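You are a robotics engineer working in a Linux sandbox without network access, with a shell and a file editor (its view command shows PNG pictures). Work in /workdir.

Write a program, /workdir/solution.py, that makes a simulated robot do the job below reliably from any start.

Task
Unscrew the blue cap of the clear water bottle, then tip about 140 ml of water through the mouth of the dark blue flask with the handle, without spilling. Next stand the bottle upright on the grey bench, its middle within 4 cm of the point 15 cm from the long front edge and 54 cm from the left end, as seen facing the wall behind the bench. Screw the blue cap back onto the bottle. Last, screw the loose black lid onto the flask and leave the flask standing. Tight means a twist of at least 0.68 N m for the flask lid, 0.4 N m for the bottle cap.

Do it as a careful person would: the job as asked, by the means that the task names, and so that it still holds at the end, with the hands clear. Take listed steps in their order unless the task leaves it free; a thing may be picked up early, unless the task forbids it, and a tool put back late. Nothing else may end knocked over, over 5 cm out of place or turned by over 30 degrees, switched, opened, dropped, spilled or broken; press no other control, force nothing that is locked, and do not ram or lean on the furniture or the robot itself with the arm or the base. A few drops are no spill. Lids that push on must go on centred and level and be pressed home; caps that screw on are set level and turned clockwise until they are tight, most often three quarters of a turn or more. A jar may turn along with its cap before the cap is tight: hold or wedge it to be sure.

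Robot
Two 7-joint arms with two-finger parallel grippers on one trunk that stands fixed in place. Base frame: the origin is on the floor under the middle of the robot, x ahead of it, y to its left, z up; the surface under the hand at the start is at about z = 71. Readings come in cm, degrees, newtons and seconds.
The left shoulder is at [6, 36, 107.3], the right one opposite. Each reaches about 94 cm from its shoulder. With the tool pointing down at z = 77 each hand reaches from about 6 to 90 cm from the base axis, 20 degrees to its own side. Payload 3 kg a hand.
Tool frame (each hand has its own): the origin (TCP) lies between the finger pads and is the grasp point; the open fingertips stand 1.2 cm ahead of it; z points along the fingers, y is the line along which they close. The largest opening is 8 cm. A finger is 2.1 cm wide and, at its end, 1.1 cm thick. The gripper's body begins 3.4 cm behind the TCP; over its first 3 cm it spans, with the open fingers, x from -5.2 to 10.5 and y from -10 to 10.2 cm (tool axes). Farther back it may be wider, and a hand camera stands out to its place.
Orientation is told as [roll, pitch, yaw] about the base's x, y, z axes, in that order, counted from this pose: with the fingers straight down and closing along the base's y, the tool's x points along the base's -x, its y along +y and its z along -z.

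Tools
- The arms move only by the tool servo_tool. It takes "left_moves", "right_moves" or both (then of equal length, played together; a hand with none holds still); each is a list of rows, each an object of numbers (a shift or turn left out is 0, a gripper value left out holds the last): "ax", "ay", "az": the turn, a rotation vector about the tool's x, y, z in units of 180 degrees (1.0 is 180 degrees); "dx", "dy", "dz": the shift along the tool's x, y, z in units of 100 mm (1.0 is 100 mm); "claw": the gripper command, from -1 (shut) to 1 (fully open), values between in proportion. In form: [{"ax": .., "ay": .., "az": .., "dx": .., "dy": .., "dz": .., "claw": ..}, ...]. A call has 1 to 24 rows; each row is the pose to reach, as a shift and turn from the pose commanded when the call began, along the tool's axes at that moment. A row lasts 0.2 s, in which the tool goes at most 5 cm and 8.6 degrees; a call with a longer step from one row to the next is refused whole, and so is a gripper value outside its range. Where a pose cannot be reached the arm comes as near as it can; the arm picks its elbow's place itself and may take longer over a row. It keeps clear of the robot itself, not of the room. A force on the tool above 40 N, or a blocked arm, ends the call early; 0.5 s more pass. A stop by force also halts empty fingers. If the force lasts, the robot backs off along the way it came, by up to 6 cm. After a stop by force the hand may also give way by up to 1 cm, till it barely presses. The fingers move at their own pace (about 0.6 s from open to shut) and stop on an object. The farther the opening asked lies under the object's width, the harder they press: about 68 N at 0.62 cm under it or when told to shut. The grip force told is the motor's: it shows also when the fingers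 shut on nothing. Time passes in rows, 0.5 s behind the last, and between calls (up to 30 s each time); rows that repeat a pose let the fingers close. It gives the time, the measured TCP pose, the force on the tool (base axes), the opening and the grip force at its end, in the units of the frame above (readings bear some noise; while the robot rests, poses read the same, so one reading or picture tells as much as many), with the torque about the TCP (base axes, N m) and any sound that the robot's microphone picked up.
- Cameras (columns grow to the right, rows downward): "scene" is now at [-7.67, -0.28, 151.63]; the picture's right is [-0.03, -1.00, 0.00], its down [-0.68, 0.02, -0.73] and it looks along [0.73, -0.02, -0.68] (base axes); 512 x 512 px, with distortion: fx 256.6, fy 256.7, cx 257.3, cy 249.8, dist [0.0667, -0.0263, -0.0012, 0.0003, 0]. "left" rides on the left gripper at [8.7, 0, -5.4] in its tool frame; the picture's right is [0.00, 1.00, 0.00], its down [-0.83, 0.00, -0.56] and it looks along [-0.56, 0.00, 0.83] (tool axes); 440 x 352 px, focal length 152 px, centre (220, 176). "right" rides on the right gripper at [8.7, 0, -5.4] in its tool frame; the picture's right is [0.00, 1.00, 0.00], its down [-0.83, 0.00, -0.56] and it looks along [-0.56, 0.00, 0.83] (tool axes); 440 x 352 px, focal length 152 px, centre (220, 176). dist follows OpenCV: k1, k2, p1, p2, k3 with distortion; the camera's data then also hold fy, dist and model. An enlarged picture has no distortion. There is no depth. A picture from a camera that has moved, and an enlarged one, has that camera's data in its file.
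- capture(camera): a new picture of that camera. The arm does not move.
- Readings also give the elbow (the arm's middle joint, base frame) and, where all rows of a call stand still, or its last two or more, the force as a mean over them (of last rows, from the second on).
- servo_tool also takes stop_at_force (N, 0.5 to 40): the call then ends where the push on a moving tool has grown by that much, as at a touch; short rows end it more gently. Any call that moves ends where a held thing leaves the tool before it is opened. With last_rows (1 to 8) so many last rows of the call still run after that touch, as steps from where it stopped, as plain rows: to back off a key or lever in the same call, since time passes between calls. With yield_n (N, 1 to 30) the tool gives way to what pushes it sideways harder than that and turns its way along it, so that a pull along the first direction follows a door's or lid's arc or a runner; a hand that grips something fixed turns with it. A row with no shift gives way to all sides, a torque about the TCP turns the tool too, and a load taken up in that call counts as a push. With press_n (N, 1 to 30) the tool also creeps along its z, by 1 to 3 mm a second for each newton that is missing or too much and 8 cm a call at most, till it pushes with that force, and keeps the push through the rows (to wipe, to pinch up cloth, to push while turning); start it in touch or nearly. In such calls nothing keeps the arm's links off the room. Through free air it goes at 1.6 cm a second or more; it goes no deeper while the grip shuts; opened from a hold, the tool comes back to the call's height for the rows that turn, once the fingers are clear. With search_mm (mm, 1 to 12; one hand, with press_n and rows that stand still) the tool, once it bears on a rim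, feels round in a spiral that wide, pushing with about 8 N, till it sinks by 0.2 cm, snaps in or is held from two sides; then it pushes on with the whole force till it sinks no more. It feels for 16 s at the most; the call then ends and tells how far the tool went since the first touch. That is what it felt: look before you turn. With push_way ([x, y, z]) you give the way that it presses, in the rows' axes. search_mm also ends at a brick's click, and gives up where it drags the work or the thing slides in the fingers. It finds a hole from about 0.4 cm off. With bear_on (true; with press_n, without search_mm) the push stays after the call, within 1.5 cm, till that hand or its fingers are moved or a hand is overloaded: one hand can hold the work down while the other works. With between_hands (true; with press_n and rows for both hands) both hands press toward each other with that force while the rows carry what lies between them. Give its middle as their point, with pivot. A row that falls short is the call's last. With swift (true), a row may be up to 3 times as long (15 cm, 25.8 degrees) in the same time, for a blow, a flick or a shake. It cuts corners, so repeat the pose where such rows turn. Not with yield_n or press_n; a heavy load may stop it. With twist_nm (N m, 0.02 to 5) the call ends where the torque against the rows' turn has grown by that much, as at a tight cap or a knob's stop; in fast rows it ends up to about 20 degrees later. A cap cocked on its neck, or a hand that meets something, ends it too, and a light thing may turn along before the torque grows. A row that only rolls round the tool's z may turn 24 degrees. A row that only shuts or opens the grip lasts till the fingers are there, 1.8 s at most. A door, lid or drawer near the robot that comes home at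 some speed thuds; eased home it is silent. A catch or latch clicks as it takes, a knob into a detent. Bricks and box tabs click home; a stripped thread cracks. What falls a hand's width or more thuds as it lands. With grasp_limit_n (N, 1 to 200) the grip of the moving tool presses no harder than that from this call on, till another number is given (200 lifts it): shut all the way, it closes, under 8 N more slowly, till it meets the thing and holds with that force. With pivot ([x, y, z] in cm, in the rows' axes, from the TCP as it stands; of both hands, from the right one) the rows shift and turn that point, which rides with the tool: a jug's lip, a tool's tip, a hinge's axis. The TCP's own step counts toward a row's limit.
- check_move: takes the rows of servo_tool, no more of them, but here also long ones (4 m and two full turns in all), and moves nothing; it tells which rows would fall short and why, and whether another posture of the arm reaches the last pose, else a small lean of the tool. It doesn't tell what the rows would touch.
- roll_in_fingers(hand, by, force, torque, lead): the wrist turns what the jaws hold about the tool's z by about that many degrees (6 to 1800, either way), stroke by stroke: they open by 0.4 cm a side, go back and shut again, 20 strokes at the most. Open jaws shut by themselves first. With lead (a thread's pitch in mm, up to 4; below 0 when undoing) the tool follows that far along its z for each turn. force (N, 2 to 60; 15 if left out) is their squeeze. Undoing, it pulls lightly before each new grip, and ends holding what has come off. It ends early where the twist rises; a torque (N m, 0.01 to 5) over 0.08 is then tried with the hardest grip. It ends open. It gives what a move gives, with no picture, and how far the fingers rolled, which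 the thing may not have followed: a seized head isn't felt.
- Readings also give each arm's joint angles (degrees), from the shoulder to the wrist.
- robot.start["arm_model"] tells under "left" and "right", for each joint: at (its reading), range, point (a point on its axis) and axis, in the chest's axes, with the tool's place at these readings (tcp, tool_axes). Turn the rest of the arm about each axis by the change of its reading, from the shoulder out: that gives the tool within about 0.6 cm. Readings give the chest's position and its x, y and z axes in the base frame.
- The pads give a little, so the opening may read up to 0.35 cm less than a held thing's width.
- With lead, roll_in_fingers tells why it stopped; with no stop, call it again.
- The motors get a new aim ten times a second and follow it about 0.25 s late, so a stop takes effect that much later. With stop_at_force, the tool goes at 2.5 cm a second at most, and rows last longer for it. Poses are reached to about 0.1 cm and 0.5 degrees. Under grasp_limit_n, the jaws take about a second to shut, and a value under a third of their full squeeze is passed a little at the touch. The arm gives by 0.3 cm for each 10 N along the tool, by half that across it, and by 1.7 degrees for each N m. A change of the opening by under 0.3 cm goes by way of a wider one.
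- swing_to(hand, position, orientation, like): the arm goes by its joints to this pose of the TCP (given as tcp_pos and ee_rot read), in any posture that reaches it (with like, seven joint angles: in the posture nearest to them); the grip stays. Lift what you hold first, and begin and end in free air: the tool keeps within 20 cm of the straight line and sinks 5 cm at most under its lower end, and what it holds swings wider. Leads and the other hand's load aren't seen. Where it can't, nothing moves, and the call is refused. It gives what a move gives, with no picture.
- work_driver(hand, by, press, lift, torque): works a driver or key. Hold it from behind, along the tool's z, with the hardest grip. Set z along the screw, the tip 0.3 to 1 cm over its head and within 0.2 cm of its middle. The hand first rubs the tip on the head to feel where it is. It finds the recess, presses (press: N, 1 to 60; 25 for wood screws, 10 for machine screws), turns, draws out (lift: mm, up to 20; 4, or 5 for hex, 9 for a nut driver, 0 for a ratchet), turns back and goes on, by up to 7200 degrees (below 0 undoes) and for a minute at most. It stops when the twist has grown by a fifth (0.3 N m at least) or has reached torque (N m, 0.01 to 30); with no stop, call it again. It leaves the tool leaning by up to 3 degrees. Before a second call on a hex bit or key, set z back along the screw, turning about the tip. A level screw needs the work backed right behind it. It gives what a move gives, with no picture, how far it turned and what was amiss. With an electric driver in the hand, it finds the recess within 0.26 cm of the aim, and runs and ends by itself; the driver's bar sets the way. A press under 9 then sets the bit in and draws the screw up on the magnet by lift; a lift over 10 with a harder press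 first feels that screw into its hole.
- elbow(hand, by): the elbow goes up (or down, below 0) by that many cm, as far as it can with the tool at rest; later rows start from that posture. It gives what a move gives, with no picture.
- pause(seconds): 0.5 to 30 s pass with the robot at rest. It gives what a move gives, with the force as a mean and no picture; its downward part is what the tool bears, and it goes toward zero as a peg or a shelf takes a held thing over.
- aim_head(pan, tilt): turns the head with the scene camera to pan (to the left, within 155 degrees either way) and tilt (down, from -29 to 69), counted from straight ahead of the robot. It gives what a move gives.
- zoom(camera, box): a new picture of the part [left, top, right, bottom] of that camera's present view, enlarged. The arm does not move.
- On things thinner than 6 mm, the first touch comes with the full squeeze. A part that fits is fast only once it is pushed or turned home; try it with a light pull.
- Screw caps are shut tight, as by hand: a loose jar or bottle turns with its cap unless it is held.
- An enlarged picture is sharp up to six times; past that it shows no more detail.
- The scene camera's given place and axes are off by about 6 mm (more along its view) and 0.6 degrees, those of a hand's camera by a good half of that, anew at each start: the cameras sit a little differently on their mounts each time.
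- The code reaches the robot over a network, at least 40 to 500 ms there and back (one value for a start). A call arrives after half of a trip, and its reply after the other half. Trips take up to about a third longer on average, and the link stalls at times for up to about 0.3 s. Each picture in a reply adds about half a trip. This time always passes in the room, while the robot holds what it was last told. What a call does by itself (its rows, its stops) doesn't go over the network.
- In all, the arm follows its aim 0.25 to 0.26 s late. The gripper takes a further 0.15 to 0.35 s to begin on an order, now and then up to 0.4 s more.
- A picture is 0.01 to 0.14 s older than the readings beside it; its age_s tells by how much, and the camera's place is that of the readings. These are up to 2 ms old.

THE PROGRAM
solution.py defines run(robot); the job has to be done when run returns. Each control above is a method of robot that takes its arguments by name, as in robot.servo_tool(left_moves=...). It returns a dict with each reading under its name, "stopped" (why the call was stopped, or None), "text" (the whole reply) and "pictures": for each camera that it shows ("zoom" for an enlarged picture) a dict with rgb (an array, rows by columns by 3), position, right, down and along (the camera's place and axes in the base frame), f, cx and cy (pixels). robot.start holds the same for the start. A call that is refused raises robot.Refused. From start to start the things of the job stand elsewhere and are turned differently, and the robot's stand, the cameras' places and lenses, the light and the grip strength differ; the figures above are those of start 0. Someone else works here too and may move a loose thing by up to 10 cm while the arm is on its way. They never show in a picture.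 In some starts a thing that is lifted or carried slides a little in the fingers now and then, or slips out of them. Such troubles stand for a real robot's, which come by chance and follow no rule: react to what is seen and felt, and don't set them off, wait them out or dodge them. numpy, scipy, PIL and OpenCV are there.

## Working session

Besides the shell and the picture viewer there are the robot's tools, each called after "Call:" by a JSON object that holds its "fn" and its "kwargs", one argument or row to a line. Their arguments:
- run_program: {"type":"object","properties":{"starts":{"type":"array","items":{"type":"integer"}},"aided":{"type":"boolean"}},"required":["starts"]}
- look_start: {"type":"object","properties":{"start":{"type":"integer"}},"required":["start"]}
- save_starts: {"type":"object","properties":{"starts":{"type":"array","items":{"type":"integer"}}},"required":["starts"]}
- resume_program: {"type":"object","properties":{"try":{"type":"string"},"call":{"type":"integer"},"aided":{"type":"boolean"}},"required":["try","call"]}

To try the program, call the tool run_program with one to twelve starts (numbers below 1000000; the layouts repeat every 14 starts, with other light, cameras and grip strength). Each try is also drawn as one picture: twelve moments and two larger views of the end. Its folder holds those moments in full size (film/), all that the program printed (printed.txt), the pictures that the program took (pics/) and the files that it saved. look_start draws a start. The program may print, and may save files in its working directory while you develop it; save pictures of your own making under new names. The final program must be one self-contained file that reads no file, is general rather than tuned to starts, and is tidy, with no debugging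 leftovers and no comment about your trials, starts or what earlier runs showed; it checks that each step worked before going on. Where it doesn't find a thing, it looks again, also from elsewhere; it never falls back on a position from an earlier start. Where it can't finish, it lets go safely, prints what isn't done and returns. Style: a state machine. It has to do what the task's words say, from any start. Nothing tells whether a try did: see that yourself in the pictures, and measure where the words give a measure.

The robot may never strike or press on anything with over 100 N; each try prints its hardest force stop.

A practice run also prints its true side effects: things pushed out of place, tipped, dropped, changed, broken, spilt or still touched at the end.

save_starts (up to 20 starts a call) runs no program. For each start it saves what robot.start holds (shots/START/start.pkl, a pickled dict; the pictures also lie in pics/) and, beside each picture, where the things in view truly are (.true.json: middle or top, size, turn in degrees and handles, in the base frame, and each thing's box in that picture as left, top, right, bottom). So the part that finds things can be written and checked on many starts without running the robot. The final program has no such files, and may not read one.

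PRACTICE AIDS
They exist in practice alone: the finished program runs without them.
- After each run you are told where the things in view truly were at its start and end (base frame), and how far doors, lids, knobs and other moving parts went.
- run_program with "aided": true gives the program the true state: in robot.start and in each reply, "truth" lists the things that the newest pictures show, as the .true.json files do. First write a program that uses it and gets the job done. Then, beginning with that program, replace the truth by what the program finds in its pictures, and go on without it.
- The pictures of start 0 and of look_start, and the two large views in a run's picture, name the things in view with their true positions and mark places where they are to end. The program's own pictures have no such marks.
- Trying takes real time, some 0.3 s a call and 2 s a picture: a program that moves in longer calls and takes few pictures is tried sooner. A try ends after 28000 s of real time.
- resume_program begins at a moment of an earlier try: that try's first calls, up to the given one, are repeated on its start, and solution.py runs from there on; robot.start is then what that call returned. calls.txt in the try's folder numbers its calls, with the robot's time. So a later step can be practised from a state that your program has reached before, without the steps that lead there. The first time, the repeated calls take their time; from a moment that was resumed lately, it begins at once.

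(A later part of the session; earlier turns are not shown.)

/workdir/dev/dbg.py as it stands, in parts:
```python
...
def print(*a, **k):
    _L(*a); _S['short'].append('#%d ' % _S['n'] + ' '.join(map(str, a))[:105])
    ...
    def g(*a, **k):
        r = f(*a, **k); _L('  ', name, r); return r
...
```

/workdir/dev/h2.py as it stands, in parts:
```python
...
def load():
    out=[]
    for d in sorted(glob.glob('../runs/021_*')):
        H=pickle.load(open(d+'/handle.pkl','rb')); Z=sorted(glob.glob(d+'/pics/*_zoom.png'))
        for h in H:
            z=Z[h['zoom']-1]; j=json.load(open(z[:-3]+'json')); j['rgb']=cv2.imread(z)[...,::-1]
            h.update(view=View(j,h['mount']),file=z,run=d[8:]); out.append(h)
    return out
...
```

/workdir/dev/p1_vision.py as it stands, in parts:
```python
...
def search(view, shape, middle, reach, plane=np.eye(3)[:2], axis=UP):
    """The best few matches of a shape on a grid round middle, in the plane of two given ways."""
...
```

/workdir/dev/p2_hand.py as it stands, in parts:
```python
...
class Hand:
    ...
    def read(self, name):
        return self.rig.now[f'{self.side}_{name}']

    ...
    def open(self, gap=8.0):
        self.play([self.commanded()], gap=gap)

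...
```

Call:
{"fn": "run_program", "kwargs": {
  "starts": [404,14,15,16,17,18,19,20,21,22,23,24],
  "aided": true
}}

```text
start 404: the program ran to its end; ended at 551 s after 248 calls; force stops 0; side effects: none; picture: runs/023_start404/film.png
truly, at the start (base frame, cm): water bottle middle [54.4, 20.8, 82.5], turned -161.0 degrees; flask middle [61.2, 0.5, 79.5], turned 99.0 degrees; bench front top [55.0, 4.0, 71.0], turned -90.0 degrees; bottle cap middle [54.4, 20.8, 93.6], turned -161.0 degrees
truly, at the end (base frame, cm): water bottle middle [55.1, 19.7, 82.5], turned -173.0 degrees; flask middle [48.8, -2.2, 79.5], turned -35.0 degrees; bench front top [55.0, 4.0, 71.0], turned -90.0 degrees; bottle cap middle [55.1, 19.7, 93.7], turned -69.0 degrees; flask lid middle [47.1, -1.0, 89.9], turned -10.0 degrees
truly, parts that move: right front corner flap tab turns from 0 (shut) to 60 (open) degrees: 0.1 at the start, 0.1 to 0.1 on the way, 0.1 at the end; right front corner flap turns from 0 (shut) to 90 (open) degrees: 0 at the start, 0 to 0 on the way, 0 at the end; right front corner flap turns from 0 (shut) to 90 (open) degrees: 0 at the start, 0 to 0 on the way, 0 at the end; front wall turns from 0 (shut) to 90 (open) degrees: 0 at the start, 0 to 0 on the way, 0 at the end; front wall turns from 0 (shut) to 90 (open) degrees: 0 at the start, 0 to 0 on the way, 0 at the end; left front corner flap turns from 0 (shut) to 90 (open) degrees: 3.6 at the start, 3.6 to 3.6 on the way, 3.6 at the end; right side wall front tab turns from 0 (shut) to 60 (open) degrees: 0.1 at the start, 0.1 to 0.1 on the way, 0.1 at the end; left front corner flap tab turns from 0 (shut) to 60 (open) degrees: -0 at the start, -0 to -0 on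 the way, -0 at the end
#104 Poured about 145 ml.
#158 screwed cap True T ['0.62 '] off [0.04,0.13,0.05]
#193 Trying "take_lid" anew: the right hand did not get a good hold of the lid.
#237 screwed lid True T ['1.03 '] off [0.16,-0.09,0.01]
#248 All steps are done.
sim 550 real 2953

start 14: the program ran to its end; ended at 475 s after 260 calls; force stops 0; side effects: none; picture: runs/023_start14/film.png
truly, at the start (base frame, cm): water bottle middle [65.5, 16.9, 82.5], turned 157.0 degrees; flask middle [52.1, 3.5, 79.5], turned 13.0 degrees; bench front top [60.0, -1.0, 71.0], turned -90.0 degrees; bottle cap middle [65.5, 16.9, 93.6], turned 157.0 degrees; flask lid middle [59.0, -22.9, 72.8], turned -90.0 degrees
truly, at the end (base frame, cm): water bottle middle [61.7, 15.2, 82.5], turned 155.0 degrees; flask middle [55.1, -6.9, 79.5], turned -35.0 degrees; bench front top [60.0, -1.0, 71.0], turned -90.0 degrees; bottle cap middle [61.7, 15.2, 93.7], turned -99.0 degrees; flask lid middle [53.3, -5.7, 89.9], turned -38.0 degrees
truly, parts that move: front wall turns from 0 (shut) to 90 (open) degrees: 0 at the start, 0 to 0 on the way, 0 at the end; left front corner flap turns from 0 (shut) to 90 (open) degrees: 3.6 at the start, 3.6 to 3.6 on the way, 3.6 at the end; right front corner flap turns from 0 (shut) to 90 (open) degrees: 0 at the start, 0 to 0 on the way, 0 at the end; left front corner flap tab turns from 0 (shut) to 60 (open) degrees: -0 at the start, -0 to -0 on the way, -0 at the end; left front corner flap turns from 0 (shut) to 90 (open) degrees: 3.6 at the start, 3.6 to 3.6 on the way, 3.6 at the end; left front corner flap turns from 0 (shut) to 90 (open) degrees: 1.1 at the start, 1.1 to 1.1 on the way, 1.1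 at the end; left side wall turns from 0 (shut) to 90 (open) degrees: 2.2 at the start, 2.2 to 2.2 on the way, 2.2 at the end; front wall turns from 0 (shut) to 90 (open) degrees: 0 at the start, 0 to 0 on the way, 0 at the end
#107 Poured about 144 ml.
#163 screwed cap True T ['0.66 '] off [0.04,0.02,-0.06]
#200 heard: thud
#203 STAGED set_lid at [57.82,-19.62,92.70] gap 0.0 -> [57.2, -21.5, 72.8] 0
#203 Trying "set_lid" anew: the held thing left the tool.
#203 The lid has left the hand.
#249 screwed lid True T ['0.99 '] off [0.07,-0.14,-0.03]
#260 All steps are done.
sim 474 real 2385

start 15: the program ran to its end; ended at 547 s after 296 calls; force stops 0; side effects: none; picture: runs/023_start15/film.png
truly, at the start (base frame, cm): water bottle middle [55.3, 15.5, 82.5], turned 36.0 degrees; flask middle [67.3, -3.5, 79.5], turned 5.0 degrees; bench front top [60.0, -1.0, 71.0], turned -90.0 degrees; bottle cap middle [55.3, 15.5, 93.6], turned 36.0 degrees
truly, at the end (base frame, cm): water bottle middle [61.7, 15.2, 82.5], turned 35.0 degrees; flask middle [55.2, -7.1, 79.5], turned -35.0 degrees; bench front top [60.0, -1.0, 71.0], turned -90.0 degrees; bottle cap middle [61.7, 15.2, 93.7], turned 147.0 degrees; flask lid middle [51.6, -15.8, 72.8], turned -29.0 degrees
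truly, parts that move: right front corner flap tab turns from 0 (shut) to 60 (open) degrees: 0.1 at the start, 0.1 to 0.1 on the way, 0.1 at the end; right front corner flap turns from 0 (shut) to 90 (open) degrees: 0 at the start, 0 to 0 on the way, 0 at the end; right front corner flap turns from 0 (shut) to 90 (open) degrees: 0 at the start, 0 to 0 on the way, 0 at the end; front wall turns from 0 (shut) to 90 (open) degrees: 0 at the start, 0 to 0 on the way, 0 at the end; front wall turns from 0 (shut) to 90 (open) degrees: 0 at the start, 0 to 0 on the way, 0 at the end; left front corner flap turns from 0 (shut) to 90 (open) degrees: 3.6 at the start, 3.6 to 3.6 on the way, 3.6 at the end; left front corner flap tab turns from 0 (shut) to 60 (open) degrees: -0 at the start, -0 to -0 on the way, -0 at the end; left front corner flap turns from 0 (shut) to 90 (open) degrees: 3.6 at the start, 3.6 to 3.6 on the way, 3.6 at the end
#25 Trying "calibrate" anew: the flask was not where it had been.
#114 Poured about 133 ml.
#167 screwed cap True T ['0.58 '] off [0.07,0.05,-0.03]
#204 heard: thud
#207 STAGED set_lid at [56.16,-14.39,92.84] gap 0.0 -> [50.9, -15.5, 72.8] 0
#207 Trying "set_lid" anew: the held thing left the tool.
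#207 The lid has left the hand.
#225 Trying "take_lid" anew: the right hand did not get a good hold of the lid.
#241 Trying "take_lid" anew: the right hand did not get a good hold of the lid.
#257 Trying "take_lid" anew: the right hand did not get a good hold of the lid.
#273 Trying "take_lid" anew: the right hand did not get a good hold of the lid.
#289 Trying "take_lid" anew: the right hand did not get a good hold of the lid.
#289 Giving up: the step "take_lid" keeps failing.
#296 Not done: screw the lid onto the flask.
sim 547 real 2579

start 16: the program ran to its end; ended at 904 s after 537 calls; force stops 0; side effects: none; picture: runs/023_start16/film.png
truly, at the start (base frame, cm): water bottle middle [51.4, 18.8, 82.5], turned 151.0 degrees; flask middle [49.7, 0.2, 79.5], turned 164.0 degrees; bench front top [55.0, 4.0, 71.0], turned -90.0 degrees; bottle cap middle [51.4, 18.8, 93.6], turned 151.0 degrees
truly, at the end (base frame, cm): water bottle middle [56.5, 20.0, 82.5], turned 154.0 degrees; flask middle [48.1, -2.9, 79.5], turned -95.0 degrees; bench front top [55.0, 4.0, 71.0], turned -90.0 degrees; bottle cap middle [56.5, 20.0, 93.7], turned -115.0 degrees
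truly, parts that move: right front corner flap turns from 0 (shut) to 90 (open) degrees: 0 at the start, 0 to 0 on the way, 0 at the end; right front corner flap turns from 0 (shut) to 90 (open) degrees: 0 at the start, 0 to 0 on the way, 0 at the end; right front corner flap turns from 0 (shut) to 90 (open) degrees: 0 at the start, 0 to 0 on the way, 0 at the end; front wall turns from 0 (shut) to 90 (open) degrees: 0 at the start, 0 to 0 on the way, 0 at the end; left front corner flap turns from 0 (shut) to 90 (open) degrees: 3.6 at the start, 3.6 to 3.6 on the way, 3.6 at the end; right front corner flap tab turns from 0 (shut) to 60 (open) degrees: 0.1 at the start, 0.1 to 0.1 on the way, 0.1 at the end; front wall turns from 0 (shut) to 90 (open) degrees: 0 at the start, 0 to 0 on the way, 0 at the end; front wall turns from 0 (shut) to 90 (open) degrees: 0 at the start, 0 to 0 on the way, 0 at the end
#104 Poured about 143 ml.
#158 screwed cap True T ['0.60 '] off [-0.03,-0.13,0.01]
#195 heard: thud
#198 STAGED set_lid at [51.00,-9.63,92.99] gap 0.0 -> [75.1, 9.6, 72.8] 180
#198 Trying "set_lid" anew: the held thing left the tool.
#198 The lid has left the hand.
#375 Trying "screw_lid" anew: the right hand missed the lid.
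#392 Trying "screw_lid" anew: the right hand missed the lid.
#451 screwed lid False T ['0.03 '] off [0.00,0.00,-0.00]
#451 The lid does not sit tight.
#514 Trying "take_lid" anew: the lid was not where it had been.
#531 Trying "take_lid" anew: the lid was not where it had been.
#531 Giving up: the step "take_lid" keeps failing.
#537 Not done: screw the lid onto the flask.
sim 903 real 3739

start 17: the program ran to its end; ended at 602 s after 326 calls; force stops 0; side effects: none; picture: runs/023_start17/film.png
truly, at the start (base frame, cm): water bottle middle [61.1, 18.4, 82.5], turned 27.0 degrees; flask middle [49.3, 3.0, 79.5], turned -83.0 degrees; bench front top [55.0, 4.0, 71.0], turned -90.0 degrees; bottle cap middle [61.1, 18.4, 93.6], turned 27.0 degrees; flask lid middle [54.0, -17.9, 72.8], turned -90.0 degrees
truly, at the end (base frame, cm): water bottle middle [57.0, 20.4, 82.5], turned 34.0 degrees; flask middle [49.2, 0.3, 79.5], turned -89.0 degrees; bench front top [55.0, 4.0, 71.0], turned -90.0 degrees; bottle cap middle [57.0, 20.4, 93.7], turned 129.0 degrees; flask lid middle [49.1, 2.3, 89.9], turned -25.0 degrees
truly, parts that move: front wall turns from 0 (shut) to 90 (open) degrees: 0 at the start, 0 to 0 on the way, 0 at the end; right front corner flap turns from 0 (shut) to 90 (open) degrees: 0 at the start, 0 to 0 on the way, 0 at the end; left front corner flap turns from 0 (shut) to 90 (open) degrees: 3.6 at the start, 3.6 to 3.6 on the way, 3.6 at the end; left side wall turns from 0 (shut) to 90 (open) degrees: 2.5 at the start, 2.5 to 2.5 on the way, 2.5 at the end; left front corner flap turns from 0 (shut) to 90 (open) degrees: 3.6 at the start, 3.6 to 3.6 on the way, 3.6 at the end; front wall turns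 from 0 (shut) to 90 (open) degrees: 0 at the start, 0 to 0 on the way, 0 at the end; left side wall turns from 0 (shut) to 90 (open) degrees: 2.2 at the start, 2.2 to 2.2 on the way, 2.2 at the end; left side wall turns from 0 (shut) to 90 (open) degrees: 2.5 at the start, 2.5 to 2.5 on the way, 2.5 at the end
#104 Poured about 128 ml.
#159 screwed cap True T ['0.60 '] off [0.08,-0.03,0.02]
#196 heard: thud
#199 STAGED set_lid at [51.73,-11.15,92.89] gap 0.0 -> [52.7, -9.6, 72.8] 0
#199 Trying "set_lid" anew: the held thing left the tool.
#199 The lid has left the hand.
#315 screwed lid True T ['0.96 '] off [0.09,-0.09,-0.04]
#326 All steps are done.
sim 601 real 2799

start 18: the program ran to its end; ended at 503 s after 261 calls; force stops 0; side effects: none; picture: runs/023_start18/film.png
truly, at the start (base frame, cm): water bottle middle [49.1, 24.4, 82.5], turned -83.0 degrees; flask middle [49.8, 5.6, 79.5], turned 140.0 degrees; bench front top [50.0, 9.0, 71.0], turned -90.0 degrees; bottle cap middle [49.1, 24.4, 93.6], turned -83.0 degrees; marker cap middle [65.0, -23.9, 72.0], turned 179.0 degrees; flask lid middle [49.0, -12.9, 72.8], turned -90.0 degrees; black marker pen middle [64.8, -28.9, 71.9], turned 180.0 degrees; right front corner flap middle [80.2, 3.2, 74.0], turned to 0.0 degrees (shut 0.0, open 90.0)
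truly, at the end (base frame, cm): water bottle middle [52.3, 25.6, 82.5], turned -86.0 degrees; flask middle [43.6, 2.6, 79.5], turned -91.0 degrees; bench front top [50.0, 9.0, 71.0], turned -90.0 degrees; bottle cap middle [52.3, 25.6, 93.7], turned 16.0 degrees; flask lid middle [43.7, 4.7, 89.9], turned -117.0 degrees
truly, parts that move: right front corner flap turns from 0 (shut) to 90 (open) degrees: 0 at the start, 0 to 0 on the way, 0 at the end; front wall turns from 0 (shut) to 90 (open) degrees: 0 at the start, 0 to 0 on the way, 0 at the end; front wall turns from 0 (shut) to 90 (open) degrees: 0 at the start, 0 to 0 on the way, 0 at the end; front wall turns from 0 (shut) to 90 (open) degrees: 0 at the start, 0 to 0 on the way, 0 at the end; left front corner flap tab turns from 0 (shut) to 60 (open) degrees: -0 at the start, -0 to -0 on the way, -0 at the end; left front corner flap turns from 0 (shut) to 90 (open) degrees: 3.6 at the start, 3.6 to 3.6 on the way, 3.6 at the end; right side wall turns from 0 (shut) to 90 (open) degrees: 0 at the start, 0 to 0 on the way, 0 at the end; right front corner flap turns from 0 (shut) to 90 (open) degrees: 0 at the start, 0 to 0 on the way, 0 at the end
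#68 heard: thud
#69 Trying "park_cap" anew: stopped in row 2 (right hand): the held thing left the tool; the commanded pose i
#69 The cap has left the hand.
#99 Poured about 136 ml.
#151 screwed cap True T ['0.60 '] off [-0.03,-0.04,0.02]
#188 heard: thud
#191 STAGED set_lid at [47.83,-9.48,92.66] gap 0.02 -> [47.8, -8.2, 72.8] 0
#191 Trying "set_lid" anew: the held thing left the tool.
#191 The lid has left the hand.
#250 screwed lid True T ['1.07 '] off [-0.04,0.20,-0.06]
#261 All steps are done.
sim 503 real 2360

start 19: the program ran to its end; ended at 525 s after 257 calls; force stops 0; side effects: none; picture: runs/023_start19/film.png
truly, at the start (base frame, cm): water bottle middle [66.4, 20.5, 82.5], turned -18.0 degrees; flask middle [77.6, 0.7, 79.5], turned -105.0 degrees; bench front top [75.0, 4.0, 71.0], turned -90.0 degrees; bottle cap middle [66.4, 20.5, 93.6], turned -18.0 degrees
truly, at the end (base frame, cm): water bottle middle [74.9, 18.3, 82.5], turned -24.0 degrees; flask middle [68.1, -3.5, 79.5], turned -96.0 degrees; bench front top [75.0, 4.0, 71.0], turned -90.0 degrees; bottle cap middle [74.9, 18.3, 93.7], turned 58.0 degrees
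truly, parts that move: right front corner flap turns from 0 (shut) to 90 (open) degrees: 0 at the start, 0 to 0 on the way, 0 at the end; right front corner flap turns from 0 (shut) to 90 (open) degrees: 0 at the start, 0 to 0 on the way, 0 at the end; front wall turns from 0 (shut) to 90 (open) degrees: 0 at the start, 0 to 0 on the way, 0 at the end; right front corner flap tab turns from 0 (shut) to 60 (open) degrees: 0.1 at the start, 0.1 to 0.1 on the way, 0.1 at the end; front wall turns from 0 (shut) to 90 (open) degrees: 0 at the start, 0 to 0 on the way, 0 at the end; front wall turns from 0 (shut) to 90 (open) degrees: 0 at the start, 0 to 0 on the way, 0 at the end; left front corner flap tab turns from 0 (shut) to 60 (open) degrees: -0 at the start, -0 to -0 on the way, -0 at the end; left front corner flap turns from 0 (shut) to 90 (open) degrees: 3.6 at the start, 3.6 to 3.6 on the way, 3.6 at the end
#116 Poured about 136 ml.
#185 screwed cap True T ['0.61 '] off [-0.11,-0.03,0.03]
#222 heard: thud
#225 STAGED set_lid at [71.16,-9.59,93.04] gap 0.01 -> [103.8, -21.5, 72.8] 180
#225 Trying "set_lid" anew: the held thing left the tool.
#225 The lid has left the hand.
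#257 Giving up: the lid is nowhere to be seen.
#257 Not done: screw the lid onto the flask.
sim 522 real 2710

start 20: the program ran to its end; ended at 535 s after 250 calls; force stops 0; side effects: none; picture: runs/023_start20/film.png
truly, at the start (base frame, cm): water bottle middle [60.1, 20.2, 82.5], turned 142.0 degrees; flask middle [61.9, -1.8, 79.5], turned 117.0 degrees; bench front top [55.0, 4.0, 71.0], turned -90.0 degrees; bottle cap middle [60.1, 20.2, 93.6], turned 142.0 degrees
truly, at the end (base frame, cm): water bottle middle [56.5, 20.0, 82.5], turned 142.0 degrees; flask middle [47.8, -2.9, 79.5], turned -94.0 degrees; bench front top [55.0, 4.0, 71.0], turned -90.0 degrees; bottle cap middle [56.5, 20.0, 93.7], turned -117.0 degrees; flask lid middle [47.9, -0.8, 89.9], turned -77.0 degrees
truly, parts that move: right front corner flap tab turns from 0 (shut) to 60 (open) degrees: 0.1 at the start, 0.1 to 0.1 on the way, 0.1 at the end; right front corner flap turns from 0 (shut) to 90 (open) degrees: 0 at the start, 0 to 0 on the way, 0 at the end; right front corner flap turns from 0 (shut) to 90 (open) degrees: 0 at the start, 0 to 0 on the way, 0 at the end; front wall turns from 0 (shut) to 90 (open) degrees: 0 at the start, 0 to 0 on the way, 0 at the end; front wall turns from 0 (shut) to 90 (open) degrees: 0 at the start, 0 to 0 on the way, 0 at the end; right side wall turns from 0 (shut) to 90 (open) degrees: 0 at the start, 0 to 0 on the way, 0 at the end; left front corner flap turns from 0 (shut) to 90 (open) degrees: 3.6 at the start, 3.6 to 3.6 on the way, 3.6 at the end; front wall turns from 0 (shut) to 90 (open) degrees: 0 at the start, 0 to 0 on the way, 0 at the end
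#101 Poured about 129 ml.
#154 screwed cap True T ['0.58 '] off [0.02,0.06,-0.03]
#190 heard: thud
#193 STAGED set_lid at [53.88,-17.85,85.03] gap 0.01 -> [53.0, -17.4, 72.8] 0
#193 Trying "set_lid" anew: the held thing left the tool.
#193 The lid has left the hand.
#239 screwed lid True T ['0.99 '] off [0.05,-0.04,-0.09]
#250 All steps are done.
sim 534 real 2548

start 21: the program ran to its end; ended at 911 s after 448 calls; force stops 0; side effects: none; picture: runs/023_start21/film.png
truly, at the start (base frame, cm): water bottle middle [68.3, 20.7, 82.5], turned 140.0 degrees; flask middle [74.4, 4.3, 79.5], turned -21.0 degrees; bench front top [75.0, 4.0, 71.0], turned -90.0 degrees; bottle cap middle [68.3, 20.7, 93.6], turned 140.0 degrees; flask lid middle [74.0, -17.9, 72.8], turned -90.0 degrees
truly, at the end (base frame, cm): water bottle middle [76.1, 18.7, 82.5], turned 139.0 degrees; flask middle [71.3, -2.1, 79.5], turned -29.0 degrees; bench front top [75.0, 4.0, 71.0], turned -90.0 degrees; bottle cap middle [76.1, 18.7, 93.7], turned -98.0 degrees
truly, parts that move: front wall turns from 0 (shut) to 90 (open) degrees: 0 at the start, 0 to 0 on the way, 0 at the end; front wall turns from 0 (shut) to 90 (open) degrees: 0 at the start, 0 to 0 on the way, 0 at the end; left front corner flap tab turns from 0 (shut) to 60 (open) degrees: -0 at the start, -0 to -0 on the way, -0 at the end; right front corner flap turns from 0 (shut) to 90 (open) degrees: 0 at the start, 0 to 0 on the way, 0 at the end; front wall turns from 0 (shut) to 90 (open) degrees: 0 at the start, 0 to 0 on the way, 0 at the end; left front corner flap turns from 0 (shut) to 90 (open) degrees: 3.6 at the start, 3.6 to 3.6 on the way, 3.6 at the end; right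 front corner flap tab turns from 0 (shut) to 60 (open) degrees: 0.1 at the start, 0.1 to 0.1 on the way, 0.1 at the end; right front corner flap turns from 0 (shut) to 90 (open) degrees: 0 at the start, 0 to 0 on the way, 0 at the end
#116 Poured about 130 ml.
#182 screwed cap True T ['0.58 '] off [-0.04,-0.26,0.15]
#219 heard: thud
#222 STAGED set_lid at [70.58,-5.44,92.64] gap 0.0 -> [83.0, -25.6, 72.8] 180
#222 Trying "set_lid" anew: the held thing left the tool.
#222 The lid has left the hand.
#317  row 3 (row 3: joint 1 at its end (1 is at the shoulder); short by 0.7 cm and 0.0 degrees)
#352  row 3 (row 3: joint 1 at its end (1 is at the shoulder); short by 0.6 cm and 0.0 degrees)
#365 Trying "take_lid" anew: the lid was not where it had been.
#393  row 4 (row 4: joint 1 at its end (1 is at the shoulder); short by 0.4 cm and 0.0 degrees)
#425  row 4 (row 4: joint 1 at its end (1 is at the shoulder); short by 0.6 cm and 0.0 degrees)
#440 Trying "take_lid" anew: the right hand did not get a good hold of the lid.
#440 Giving up: the step "take_lid" keeps failing.
#448 Not done: screw the lid onto the flask.
sim 910 real 3309

start 22: the program ran to its end; ended at 545 s after 290 calls; force stops 0; side effects: none; picture: runs/023_start22/film.png
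truly, at the start (base frame, cm): water bottle middle [54.2, 25.0, 82.5], turned 8.0 degrees; flask middle [58.6, 10.0, 79.5], turned -170.0 degrees; bench front top [60.0, 9.0, 71.0], turned -90.0 degrees; bottle cap middle [54.2, 25.0, 93.6], turned 8.0 degrees
truly, at the end (base frame, cm): water bottle middle [60.9, 24.1, 82.5], turned 5.0 degrees; flask middle [53.6, 2.5, 79.5], turned -94.0 degrees; bench front top [60.0, 9.0, 71.0], turned -90.0 degrees; bottle cap middle [60.9, 24.1, 93.7], turned 45.0 degrees; flask lid middle [53.8, 4.6, 89.9], turned -137.0 degrees
truly, parts that move: right front corner flap turns from 0 (shut) to 90 (open) degrees: 0 at the start, 0 to 0 on the way, 0 at the end; front wall turns from 0 (shut) to 90 (open) degrees: 0 at the start, 0 to 0 on the way, 0 at the end; front wall turns from 0 (shut) to 90 (open) degrees: 0 at the start, 0 to 0 on the way, 0 at the end; front wall turns from 0 (shut) to 90 (open) degrees: 0 at the start, 0 to 0 on the way, 0 at the end; left front corner flap tab turns from 0 (shut) to 60 (open) degrees: -0 at the start, -0 to -0 on the way, -0 at the end; left front corner flap turns from 0 (shut) to 90 (open) degrees: 3.6 at the start, 3.6 to 3.6 on the way, 3.6 at the end; left front corner flap turns from 0 (shut) to 90 (open) degrees: 1.1 at the start, 1.1 to 1.1 on the way, 1.1 at the end; left front corner flap turns from 0 (shut) to 90 (open) degrees: 3.6 at the start, 3.6 to 3.6 on the way, 3.6 at the end
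#104 Poured about 137 ml.
#131 heard: thud
#131 Trying "set_cap" anew: stopped in row 8 (right hand): the held thing left the tool; the commanded pose is
#131 The cap has left the hand.
#179 screwed cap True T ['0.60 '] off [-0.09,-0.11,0.07]
#216 heard: thud
#219 STAGED set_lid at [56.85,-5.91,92.91] gap 0.02 -> [57.0, -6.0, 72.8] 0
#219 Trying "set_lid" anew: the held thing left the tool.
#219 The lid has left the hand.
#279 screwed lid True T ['0.99 '] off [-0.08,0.16,-0.07]
#290 All steps are done.
sim 545 real 3111

start 23: the program ran to its end; ended at 517 s after 271 calls; force stops 0; side effects: none; picture: runs/023_start23/film.png
truly, at the start (base frame, cm): water bottle middle [46.9, 24.2, 82.5], turned -91.0 degrees; flask middle [66.4, 10.4, 79.5], turned 69.0 degrees; bench front top [55.0, 9.0, 71.0], turned -90.0 degrees; bottle cap middle [46.9, 24.2, 93.6], turned -91.0 degrees; flask lid middle [54.0, -12.9, 72.8], turned -90.0 degrees; marker cap middle [70.0, -23.9, 72.0], turned 179.0 degrees; right front corner flap middle [85.2, 3.2, 74.0], turned to 0.0 degrees (shut 0.0, open 90.0)
truly, at the end (base frame, cm): water bottle middle [56.1, 23.2, 82.5], turned -85.0 degrees; flask middle [50.3, 2.4, 79.5], turned -34.0 degrees; bench front top [55.0, 9.0, 71.0], turned -90.0 degrees; bottle cap middle [56.1, 23.2, 93.7], turned -4.0 degrees; flask lid middle [48.7, 3.6, 89.9], turned -101.0 degrees
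truly, parts that move: right front corner flap turns from 0 (shut) to 90 (open) degrees: 0 at the start, 0 to 0 on the way, 0 at the end; right front corner flap turns from 0 (shut) to 90 (open) degrees: 0 at the start, 0 to 0 on the way, 0 at the end; right front corner flap turns from 0 (shut) to 90 (open) degrees: 0 at the start, 0 to 0 on the way, 0 at the end; front wall turns from 0 (shut) to 90 (open) degrees: 0 at the start, 0 to 0 on the way, 0 at the end; front wall turns from 0 (shut) to 90 (open) degrees: 0 at the start, 0 to 0 on the way, 0 at the end; left front corner flap turns from 0 (shut) to 90 (open) degrees: 3.6 at the start, 3.6 to 3.6 on the way, 3.6 at the end; right side wall turns from 0 (shut) to 90 (open) degrees: 0 at the start, 0 to 0 on the way, 0 at the end; right front corner flap tab turns from 0 (shut) to 60 (open) degrees: 0.1 at the start, 0.1 to 0.1 on the way, 0.1 at the end
#107 Poured about 143 ml.
#160 screwed cap True T ['0.60 '] off [0.10,0.06,0.01]
#197 heard: thud
#200 STAGED set_lid at [51.40,-4.82,92.79] gap 0.0 -> [51.4, -4.8, 72.8] 0
#200 Trying "set_lid" anew: the held thing left the tool.
#200 The lid has left the hand.
#260 screwed lid True T ['1.06 '] off [0.04,0.03,-0.05]
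#271 All steps are done.
sim 517 real 2714

start 24: the program ran to its end; ended at 576 s after 301 calls; force stops 0; side effects: none; picture: runs/023_start24/film.png
truly, at the start (base frame, cm): water bottle middle [63.7, 18.1, 82.5], turned -18.0 degrees; flask middle [70.6, 1.2, 79.5], turned -173.0 degrees; bench front top [60.0, 4.0, 71.0], turned -90.0 degrees; bottle cap middle [63.7, 18.1, 93.6], turned -18.0 degrees
truly, at the end (base frame, cm): water bottle middle [60.8, 19.4, 82.5], turned -20.0 degrees; flask middle [53.6, 3.2, 79.5], turned -99.0 degrees; bench front top [60.0, 4.0, 71.0], turned -90.0 degrees; bottle cap middle [60.8, 19.4, 93.7], turned 71.0 degrees
truly, parts that move: right front corner flap turns from 0 (shut) to 90 (open) degrees: 0 at the start, 0 to 0 on the way, 0 at the end; front wall turns from 0 (shut) to 90 (open) degrees: 0 at the start, 0 to 0 on the way, 0 at the end; right front corner flap tab turns from 0 (shut) to 60 (open) degrees: 0.1 at the start, 0.1 to 0.1 on the way, 0.1 at the end; right front corner flap turns from 0 (shut) to 90 (open) degrees: 0 at the start, 0 to 0 on the way, 0 at the end; right front corner flap turns from 0 (shut) to 90 (open) degrees: 0 at the start, 0 to 0 on the way, 0 at the end; front wall turns from 0 (shut) to 90 (open) degrees: 0 at the start, 0 to 0 on the way, 0 at the end; front wall turns from 0 (shut) to 90 (open) degrees: 0 at the start, 0 to 0 on the way, 0 at the end; left front corner flap tab turns from 0 (shut) to 60 (open) degrees: -0 at the start, -0 to -0 on the way, -0 at the end
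#107 Poured about 133 ml.
#163 screwed cap True T ['0.60 '] off [0.11,-0.14,0.03]
#200 heard: thud
#203 STAGED set_lid at [55.54,-7.79,92.77] gap 0.0 -> [67.7, -3.1, 72.8] 180
#203 Trying "set_lid" anew: the held thing left the tool.
#203 The lid has left the hand.
#250 Trying "take_lid" anew: the lid was not where it had been.
#267 Trying "take_lid" anew: the lid was not where it had been.
#284 Trying "take_lid" anew: the lid was not where it had been.
#301 Trying "take_lid" anew: the lid was not where it had been.
#301 Giving up: the step "take_lid" keeps failing.
#301 Not done: screw the lid onto the flask.
sim 575 real 2769
```

```bash
cd /workdir; grep -B7 "good hold" runs/023_start404/log.txt | cut -c1-170;  grep -A16 "good hold" runs/023_start404/log.txt | cut -c1-170 | tail -4; echo; grep -B3 "good hold" runs/023_start15/log.txt | cut -c1-170; echo; grep -B3 -A3 "Trying \"calibrate" runs/023_start15/log.txt | cut -c1-170; echo; grep -B8 "was not where" runs/023_start24/log.txt | cut -c1-170 | head -24; for s in 16 21 24; do grep "see lid" runs/023_start$s/log.txt | grep "tilt 180" | grep -v NONE | head -5 | cut -c1-120; done
```

```text
187 t436 take_lid>hover R3  [54.11,-18.07,99.35] y111 l0.1 F[0.3,0.1,-0.8] T0.01 g7.97/0 
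188 t438 take_lid>hover R6  [54.13,-18.09,84.83] y111 l0.3 F[0.0,-0.7,-0.1] T-0.01 g7.97/0 
   189 z57 see lid [54.02,-18.02,71.11] s0.85 a0.0 yaw -90.0 tilt 0 ERR [0.02,-0.12,0.11]
190 t443 take_lid>reach_down R6 stop=8 [54.00,-17.94,77.53] y111 l0.2 F[0.3,0.2,0.5] T-0.04 g7.97/0 
   191 z58 see lid [54.01,-17.96,71.12] s0.82 a0.0 yaw -90.0 tilt 0 ERR [0.01,-0.06,0.12]
192 t446 take_lid>reach_down R5 stop=8 [54.02,-18.01,72.94] y110 l0.2 F[0.6,0.4,0.1] T0.04 g7.97/0 
193 t448 take_lid>reach_down R1 gras=60.0 [54.00,-18.01,72.94] y110 l0.2 F[0.07,0.1,0.02] T0.00 g6.88/64 
Trying "take_lid" anew: the right hand did not get a good hold of the lid.
206 t471 take_lid>reach_down R6 stop=8 [54.04,-17.99,77.50] y60 l0.2 F[0.3,0.2,-0.3] T-0.03 g8.00/0 
   207 z62 see lid [54.07,-17.94,71.11] s0.88 a0.0 yaw -90.0 tilt 0 ERR [0.07,-0.04,0.11]
208 t475 take_lid>reach_down R5 stop=8 [54.16,-17.77,73.11] y60 l0.3 F[0.2,-0.4,-0.7] T0.04 g8.00/0 
209 t477 take_lid>reach_down R1 gras=60.0 [54.16,-17.78,73.07] y61 l0.3 F[-0.03,-0.14,-0.02] T0.01 g6.80/64 

   223 z70 see lid [51.03,-15.56,71.20] s0.77 a0.0 yaw -30.0 tilt 0 ERR [0.13,-0.06,0.20]
224 t425 take_lid>reach_down R5 stop=8 [51.07,-15.38,73.07] y70 l20.2 F[0.1,-0.2,0.4] T0.00 g7.99/0 
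225 t427 take_lid>reach_down R1 gras=60.0 [51.06,-15.38,73.08] y70 l20.2 F[0.13,0.2,0.01] T0.00 g7.13/61 
Trying "take_lid" anew: the right hand did not get a good hold of the lid.
--
   239 z74 see lid [51.16,-15.65,71.24] s0.78 a0.0 yaw -30.0 tilt 0 ERR [0.16,-0.05,0.24]
240 t452 take_lid>reach_down R5 stop=8 [51.09,-15.57,73.10] y70 l20.2 F[-0.1,-0.2,-0.7] T-0.03 g8.00/0 
241 t454 take_lid>reach_down R1 gras=60.0 [51.08,-15.58,73.09] y70 l20.2 F[-0.16,-0.16,0.24] T-0.02 g7.12/62 
Trying "take_lid" anew: the right hand did not get a good hold of the lid.
--
   255 z78 see lid [51.26,-15.68,71.26] s0.79 a0.0 yaw -30.0 tilt 0 ERR [0.16,-0.08,0.26]
256 t478 take_lid>reach_down R5 stop=8 [51.00,-15.72,73.13] y70 l20.0 F[-0.4,0.0,1.0] T-0.02 g8.02/0 
257 t480 take_lid>reach_down R1 gras=60.0 [51.07,-15.74,73.10] y70 l20.0 F[0.07,-0.12,0.18] T0.02 g7.13/62 
Trying "take_lid" anew: the right hand did not get a good hold of the lid.
--
   271 z82 see lid [51.30,-15.70,71.26] s0.78 a0.0 yaw -30.0 tilt 0 ERR [0.10,-0.10,0.26]
272 t505 take_lid>reach_down R5 stop=8 [51.30,-15.76,73.15] y70 l20.0 F[1.0,-0.1,-0.3] T0.02 g8.01/0 
273 t506 take_lid>reach_down R1 gras=60.0 [51.29,-15.77,73.14] y70 l20.0 F[-0.04,-0.07,0.16] T0.01 g7.12/62 
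Trying "take_lid" anew: the right hand did not get a good hold of the lid.
--
   287 z86 see lid [51.50,-15.76,71.26] s0.79 a0.0 yaw -30.0 tilt 0 ERR [0.10,-0.06,0.26]
288 t530 take_lid>reach_down R5 stop=8 [51.59,-15.77,73.11] y70 l20.0 F[0.5,-0.8,-0.5] T0.04 g8.01/0 
289 t532 take_lid>reach_down R1 gras=60.0 [51.58,-15.78,73.11] y70 l19.9 F[-0.06,-0.27,0.1] T-0.01 g7.12/62 
Trying "take_lid" anew: the right hand did not get a good hold of the lid.

23 t30 calibrate>go_to_lookout L7  [41.90,36.11,120.23] az45 t90.1 F[0.7,0.0,0.8] T0.00 g8.02/0 
   24 z11 see flask NONE yaw 5.0 tilt 0 true [65.21,-3.68,88.00]
   25 z12 see flask [66.03,-3.42,86.56] s0.99 a0.0 yaw 5.0 tilt 0 ERR [0.82,0.26,-1.44]
Trying "calibrate" anew: the flask was not where it had been.
26 t35 calibrate>hover R6  [58.52,-7.68,110.19] y29 l0.3 F[0.2,-0.7,1.0] T-0.01 g7.99/0 
   27 z13 see flask [65.26,-4.09,88.35] s1.00 a0.0 yaw 5.0 tilt 0 ERR [0.05,-0.40,0.35]
   28 z14 see flask [65.25,-4.09,88.36] s1.00 a0.0 yaw 5.0 tilt 0 ERR [0.04,-0.41,0.36]

   243 z67 see lid [67.67,-2.95,72.53] s0.72 a0.0 yaw 164.0 tilt 180 ERR [-0.03,0.15,1.53]
244 t479 take_lid>reach_down R6 stop=8 [67.69,-2.96,78.91] y90 l20.2 F[-0.2,0.3,0.3] T-0.01 g7.99/0 
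   245 z68 see lid NONE yaw 164.0 tilt 180 true [67.70,-3.10,71.00]
   246 z69 see lid NONE yaw 164.0 tilt 180 true [67.70,-3.10,71.00]
   247 z70 see lid NONE yaw 164.0 tilt 180 true [67.70,-3.10,71.00]
248 t483 take_lid>go_to_lookout R7  [67.69,-2.87,99.45] y90 l20.1 F[-0.3,-0.2,-0.6] T0.00 g7.99/0 
249 t487 take_lid>go_to_lookout R16  [47.94,-31.87,114.03] y0 l0.0 F[0.2,0.6,0.0] T0.00 g7.99/0 
   250 z71 see lid [68.02,-2.74,71.49] s0.82 a0.0 yaw 164.0 tilt 180 ERR [0.32,0.36,0.49]
Trying "take_lid" anew: the lid was not where it had been.
--
   260 z74 see lid [67.66,-2.92,72.51] s0.73 a0.0 yaw 164.0 tilt 180 ERR [-0.04,0.18,1.51]
261 t508 take_lid>reach_down R6 stop=8 [67.63,-3.02,78.97] y90 l19.6 F[-0.3,-0.7,0.6] T-0.03 g7.99/0 
   262 z75 see lid NONE yaw 164.0 tilt 180 true [67.70,-3.10,71.00]
   263 z76 see lid NONE yaw 164.0 tilt 180 true [67.70,-3.10,71.00]
   264 z77 see lid NONE yaw 164.0 tilt 180 true [67.70,-3.10,71.00]
265 t513 take_lid>go_to_lookout R7  [67.65,-3.15,99.55] y90 l19.6 F[-0.3,0.9,0.0] T0.00 g7.99/0 
266 t517 take_lid>go_to_lookout R16  [47.91,-32.05,113.87] y0 l0.4 F[-0.7,0.3,0.7] T0.01 g7.99/0 
   267 z78 see lid [68.02,-2.73,71.49] s0.82 a0.0 yaw 164.0 tilt 180 ERR [0.32,0.37,0.49]
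Trying "take_lid" anew: the lid was not where it had been.
--
   277 z81 see lid [67.67,-2.95,72.55] s0.72 a0.0 yaw 164.0 tilt 180 ERR [-0.03,0.15,1.55]
278 t538 take_lid>reach_down R6 stop=8 [67.70,-2.96,78.89] y90 l19.8 F[-1.1,0.4,0.2] T-0.01 g7.99/0 
   279 z82 see lid NONE yaw 164.0 tilt 180 true [67.70,-3.10,71.00]
   280 z83 see lid NONE yaw 164.0 tilt 180 true [67.70,-3.10,71.00]
   218 z65 see lid [77.59,8.60,70.97] s0.61 a0.0 yaw -58.0 tilt 180 ERR [2.49,-1.00,-0.03]
   237 z70 see lid [75.07,9.55,72.51] s0.78 a0.0 yaw -58.0 tilt 180 ERR [-0.03,-0.05,1.51]
   241 z71 see lid [75.23,9.53,72.56] s0.70 a0.0 yaw -58.0 tilt 180 ERR [0.13,-0.07,1.56]
   243 z72 see lid [75.16,9.50,72.69] s0.64 a0.0 yaw -58.0 tilt 180 ERR [0.06,-0.10,1.69]
   252 z73 see lid [57.68,-31.75,72.06] s0.61 a0.0 yaw -22.0 tilt 180 ERR [0.18,0.25,1.06]
   246 z69 see lid [85.46,-26.17,70.94] s0.90 a0.0 yaw 114.0 tilt 180 ERR [2.46,-0.57,-0.06]
   255 z72 see lid [82.93,-25.30,72.13] s0.93 a0.0 yaw 114.0 tilt 180 ERR [-0.07,0.30,1.13]
   256 z73 see lid [82.94,-25.41,72.38] s0.92 a0.0 yaw 114.0 tilt 180 ERR [-0.06,0.19,1.38]
   261 z74 see lid [82.95,-25.38,72.38] s0.88 a0.0 yaw 114.0 tilt 180 ERR [-0.05,0.22,1.38]
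   263 z75 see lid [82.96,-25.37,72.43] s0.60 a0.0 yaw 114.0 tilt 180 ERR [-0.04,0.23,1.43]
   207 z58 see lid [67.82,-2.74,72.12] s1.00 a0.0 yaw 164.0 tilt 180 ERR [0.12,0.36,1.12]
   213 z60 see lid [67.64,-2.96,72.38] s0.93 a0.0 yaw 164.0 tilt 180 ERR [-0.06,0.14,1.38]
   220 z61 see lid [67.66,-2.97,72.46] s0.91 a0.0 yaw 164.0 tilt 180 ERR [-0.04,0.13,1.46]
   239 z66 see lid [67.63,-2.97,72.42] s0.92 a0.0 yaw 164.0 tilt 180 ERR [-0.07,0.13,1.42]
   243 z67 see lid [67.67,-2.95,72.53] s0.72 a0.0 yaw 164.0 tilt 180 ERR [-0.03,0.15,1.53]
```

```bash
cd /workdir; python3 - <<'E'
import pickle,numpy as np,glob,re,collections
np.set_printoptions(precision=0,suppress=True,linewidth=200)
T=pickle.load(open('runs/023_start21/trace.pkl','rb'))
for t in T:
    if 'q' in t and 296<t['n']<324: print(t['n'],t['who'],np.array(t['q']['right']))
for d in sorted(glob.glob('runs/023_*')):
    T=pickle.load(open(d+'/trace.pkl','rb')); Q=np.array([t['q']['right'] for t in T if 'q' in t])
    print(d[-3:],Q.min(0)[[0,2]],Q.max(0)[[0,2]],open(d+'/calls.txt').read().count('elbow'),end='; ')
C=collections.Counter()
for f in glob.glob('runs/0[12]*/log.txt'):
    for l in open(f):
        if ('take_lid' in l or 'screw_lid' in l) and ' R1 gras=' in l:
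            C[(l.split('gras=')[1][:2],round(float(re.search(r' g(\d\.\d+)/',l).group(1))/0.02)*2)]+=1
print(); print(sorted(C.items()))
E
sed -n '/^300 /,/^320 /p' runs/023_start21/log.txt | cut -c1-130 | grep -v see; head -3 runs/023_start21/calls.txt
```

```text
297 take_lid>hover [144. -74. -93.  69. -74.  93. -65.]
299 take_lid>pick_up [144. -74. -93.  69. -74.  93. -65.]
301 take_lid>hover [ 159.  -47. -137.   72.  -31.   73.  -75.]
302 take_lid>hover [ 154.  -61. -129.   76.  -48.   65.  -68.]
304 take_lid>reach_down [ 154.  -70. -128.   73.  -56.   62.  -66.]
306 take_lid>reach_down [ 156.  -75. -130.   70.  -58.   60.  -66.]
307 take_lid>reach_down [ 156.  -75. -130.   70.  -58.   60.  -66.]
308 set_lid>set_on [ 151.  -60. -121.   74.  -51.   74.  -68.]
310 set_lid>set_on [ 164.  -71. -104.   77.  -68.   82.  -62.]
312 set_lid>set_on [ 164.  -72. -102.   77.  -70.   83.  -61.]
313 set_lid>set_on [ 163.  -73. -103.   78.  -70.   81.  -61.]
315 set_lid>set_on [ 164.  -73. -103.   77.  -70.   82.  -61.]
316 set_lid>set_on [ 164.  -74. -102.   77.  -72.   82.  -61.]
317 park_lid>put_down [164. -76. -92.  74. -76.  92. -61.]
319 park_lid>put_down [152. -74. -91.  75. -74.  93. -60.]
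320 park_lid>put_down [ 154.  -88. -107.   74.  -84.   74.  -60.]
321 park_lid>put_down [ 154.  -89. -108.   74.  -84.   73.  -60.]
322 park_lid>put_down [ 154.  -89. -108.   74.  -84.   73.  -60.]
323 park_lid>put_down [ 152.  -82. -103.   79.  -80.   79.  -59.]
t14 [-13. -39.] [66. 31.] 0; t15 [-2. -7.] [51. 40.] 0; t16 [ -4. -31.] [66. 46.] 0; t17 [  2. -32.] [62. 32.] 0; t18 [-2. -6.] [53. 46.] 0; t19 [-21. -42.] [65. 54.] 0; t20 [-11. -26.] [55. 42.] 0; t21 [ -35. -137.] [164.  48.] 29; t22 [ -5. -12.] [55. 44.] 0; t23 [  7. -20.] [63. 39.] 0; t24 [-23. -13.] [48. 52.] 0; 404 [  3. -28.] [58. 34.] 0; 
[(('20', 672), 2), (('20', 674), 4), (('20', 676), 15), (('20', 678), 9), (('20', 680), 44), (('20', 682), 15), (('20', 684), 28), (('20', 686), 6), (('20', 688), 7), (('20', 692), 3), (('20', 700), 1), (('20', 704), 1), (('20', 708), 1), (('20', 724), 4), (('20', 726), 1), (('20', 732), 1), (('60', 668), 1), (('60', 676), 4), (('60', 678), 5), (('60', 680), 31), (('60', 682), 12), (('60', 684), 18), (('60', 686), 2), (('60', 688), 2), (('60', 698), 1), (('60', 700), 1), (('60', 704), 1), (('60', 712), 5)]
1 2.3 s servo_tool
2 5.2 s servo_tool
3 6.6 s aim_head
```

```bash
cd /workdir; python3 - <<'E'
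import pickle,numpy as np,glob,re,collections
np.set_printoptions(precision=0,suppress=True,linewidth=200)
T=pickle.load(open('runs/023_start21/trace.pkl','rb'))
E=[int(l.split()[0]) for l in open('runs/023_start21/calls.txt') if 'elbow' in l]; print(E)
L={l.split()[0]:l for l in open('runs/023_start21/log.txt') if l[0].isdigit()}
for t in T:
    if 'q' in t and 222<t['n']<297 and ' R' in L[str(t['n'])]: print(t['n'],t['who'],np.array(t['q']['right']),re.search(r'\] (y\S+ l\S+)',L[str(t['n'])]).group(1),re.search(r'\[\S+\]',L[str(t['n'])]).group(0))
E
grep -h "g6.9[0-9]\|g7.0[0-9]" runs/0[12]*/log.txt | grep "gras=" | grep lid | cut -c1-140
```

```text
[247, 252, 258, 267, 275, 279, 291, 296, 300, 309, 318, 328, 332, 336, 348, 353, 357, 367, 372, 376, 385, 394, 404, 408, 412, 424, 429, 433, 445]
223 find_lid>free_right [ 41.  39. -20.  85.  14.  58. -97.] y115 l0.2 [70.49,-5.40,92.71]
224 find_lid>free_right [ 42.  35. -22.  81.  14.  66. -97.] y115 l0.2 [70.55,-5.40,99.50]
225 find_lid>hover [ 42.  34. -22.  79.  13.  69. -97.] y115 l0.2 [70.62,-5.43,102.36]
228 find_lid>hover [  30.   33.   -7.   78.    4.   69. -182.] y206 l0.3 [70.70,-5.46,102.55]
231 find_lid>hover [ 41.  34. -21.  79.  12.  69. -93.] y111 l0.2 [70.53,-5.53,102.45]
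232 find_lid>hover [ 52.  37. -36.  79.  22.  71. -12.] y26 l0.2 [70.51,-5.49,102.51]
235 find_lid>hover [ 60.  42. -49.  78.  32.  74.  74.] y-65 l0.0 [70.49,-5.42,102.41]
240 make_way>go_to_lookout [ 67. -41. -49. 132. -30.  79.  32.] y-0 l0.1 [47.99,-31.82,114.08]
243 make_way>hover [ 161.  -55. -113.   79.  -51.   78.  -68.] y115 l0.2 [71.37,-7.27,99.39]
248 take_lid>hover [164. -74. -92.  73. -74.  93. -61.] y119 l0.2 [69.52,-1.35,99.48]
249 take_lid>hover [163. -75. -94.  75. -74.  91. -61.] y118 l0.2 [69.49,-1.36,96.85]
251 take_lid>hover [164. -73. -92.  74. -73.  93. -61.] y119 l0.2 [69.42,-1.41,99.52]
253 take_lid>hover [ 156.  -72. -103.   50.  -68.   92.  -73.] y97 l0.3 [83.22,-28.44,99.50]
257 take_lid>pick_up [ 156.  -72. -103.   50.  -68.   92.  -73.] y97 l0.3 [83.22,-28.45,99.48]
259 take_lid>hover [ 164.  -61. -128.   51.  -44.   84.  -76.] y98 l0.3 [83.02,-25.43,99.54]
260 take_lid>hover [ 161.  -68. -130.   59.  -49.   72.  -72.] y98 l0.1 [82.69,-25.32,86.12]
262 take_lid>reach_down [ 163.  -78. -129.   53.  -54.   69.  -73.] y98 l0.2 [83.19,-25.45,78.93]
264 take_lid>reach_down [ 164.  -84. -127.   50.  -60.   68.  -72.] y98 l0.3 [83.03,-25.43,74.38]
265 take_lid>reach_down [ 164.  -84. -127.   50.  -60.   68.  -72.] y98 l0.3 [83.04,-25.45,74.40]
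266 park_lid>put_down [ 162.  -66. -117.   49.  -55.   88.  -74.] y98 l0.2 [83.06,-25.39,99.69]
268 park_lid>put_down [ 151.  -54. -120.   72.  -46.   78.  -70.] y98 l0.3 [78.72,-26.30,99.54]
269 park_lid>put_down [ 155.  -73. -130.   72.  -57.   60.  -66.] y98 l0.2 [78.87,-26.07,75.64]
270 park_lid>put_down [ 156.  -74. -131.   71.  -58.   60.  -66.] y97 l0.1 [78.93,-26.30,74.40]
271 park_lid>put_down [ 156.  -74. -131.   71.  -58.   60.  -66.] y97 l0.1 [78.92,-26.21,74.39]
272 park_lid>put_down [ 152.  -67. -126.   75.  -55.   66.  -66.] y98 l0.2 [78.81,-26.19,83.04]
274 hold_flask>free_right [ 151.  -56. -118.   70.  -48.   80.  -70.] y98 l0.4 [79.08,-26.13,99.64]
276 hold_flask>hover [ 164.  -61. -102.   72.  -59.   88.  -63.] y115 l0.4 [70.29,-3.26,103.71]
280 hold_flask>hover [ 162.  -65. -103.   69.  -61.   88.  -78.] y125 l0.3 [73.93,-8.06,100.74]
292 take_lid>hover [ 164.  -67. -100.   75.  -65.   87.  -62.] y119 l0.2 [69.07,-1.26,99.29]
293 take_lid>hover [ 164.  -68. -101.   76.  -66.   86.  -62.] y119 l0.2 [69.54,-1.33,97.09]
295 take_lid>hover [164. -75. -90.  73. -76.  94. -61.] y119 l0.2 [69.66,-1.38,99.50]
162 t316 take_lid>reach_down R1 gras=60.0 [53.82,-17.99,72.98] y151 l0.1 F[-0.14,0.25,0.17] T0.02 g6.98/59 
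177 t332 take_lid>reach_down R1 gras=60.0 [58.96,-13.02,73.15] y153 l0.2 F[0.1,0.01,0.07] T-0.01 g7.03/59 
166 t373 take_lid>reach_down R1 gras=60.0 [53.87,-17.97,72.79] y150 l0.2 F[-0.29,-0.02,0.27] T-0.01 g6.99/64 
159 t265 screw_lid>grip_anew R1 gras=200.0 [43.65,4.47,90.05] y137 l0.3 F[0.25,-0.26,-0.16] T-0.04 g6.93/62 
365 t638 screw_lid>grip_anew R1 gras=200.0 [48.37,-1.08,90.47] y130 l0.2 F[0.49,0.13,0.39] T0.02 g6.92/64 
392 t675 screw_lid>grip_anew R1 gras=200.0 [48.33,-1.09,90.33] y30 l0.3 F[-0.02,-0.08,0.15] T0.01 g6.91/64 
223 t438 screw_lid>grip_anew R1 gras=200.0 [43.67,4.43,90.40] y137 l0.4 F[-0.08,-0.37,0.27] T0.01 g7.05/62 
251 t484 screw_lid>grip_anew R1 gras=200.0 [53.79,4.50,90.48] y130 l0.3 F[0.95,0.58,0.09] T-0.02 g7.08/68 
232 t455 screw_lid>grip_anew R1 gras=200.0 [48.67,3.61,90.36] y132 l0.1 F[0.39,0.46,-0.1] T0.01 g7.01/68 
```

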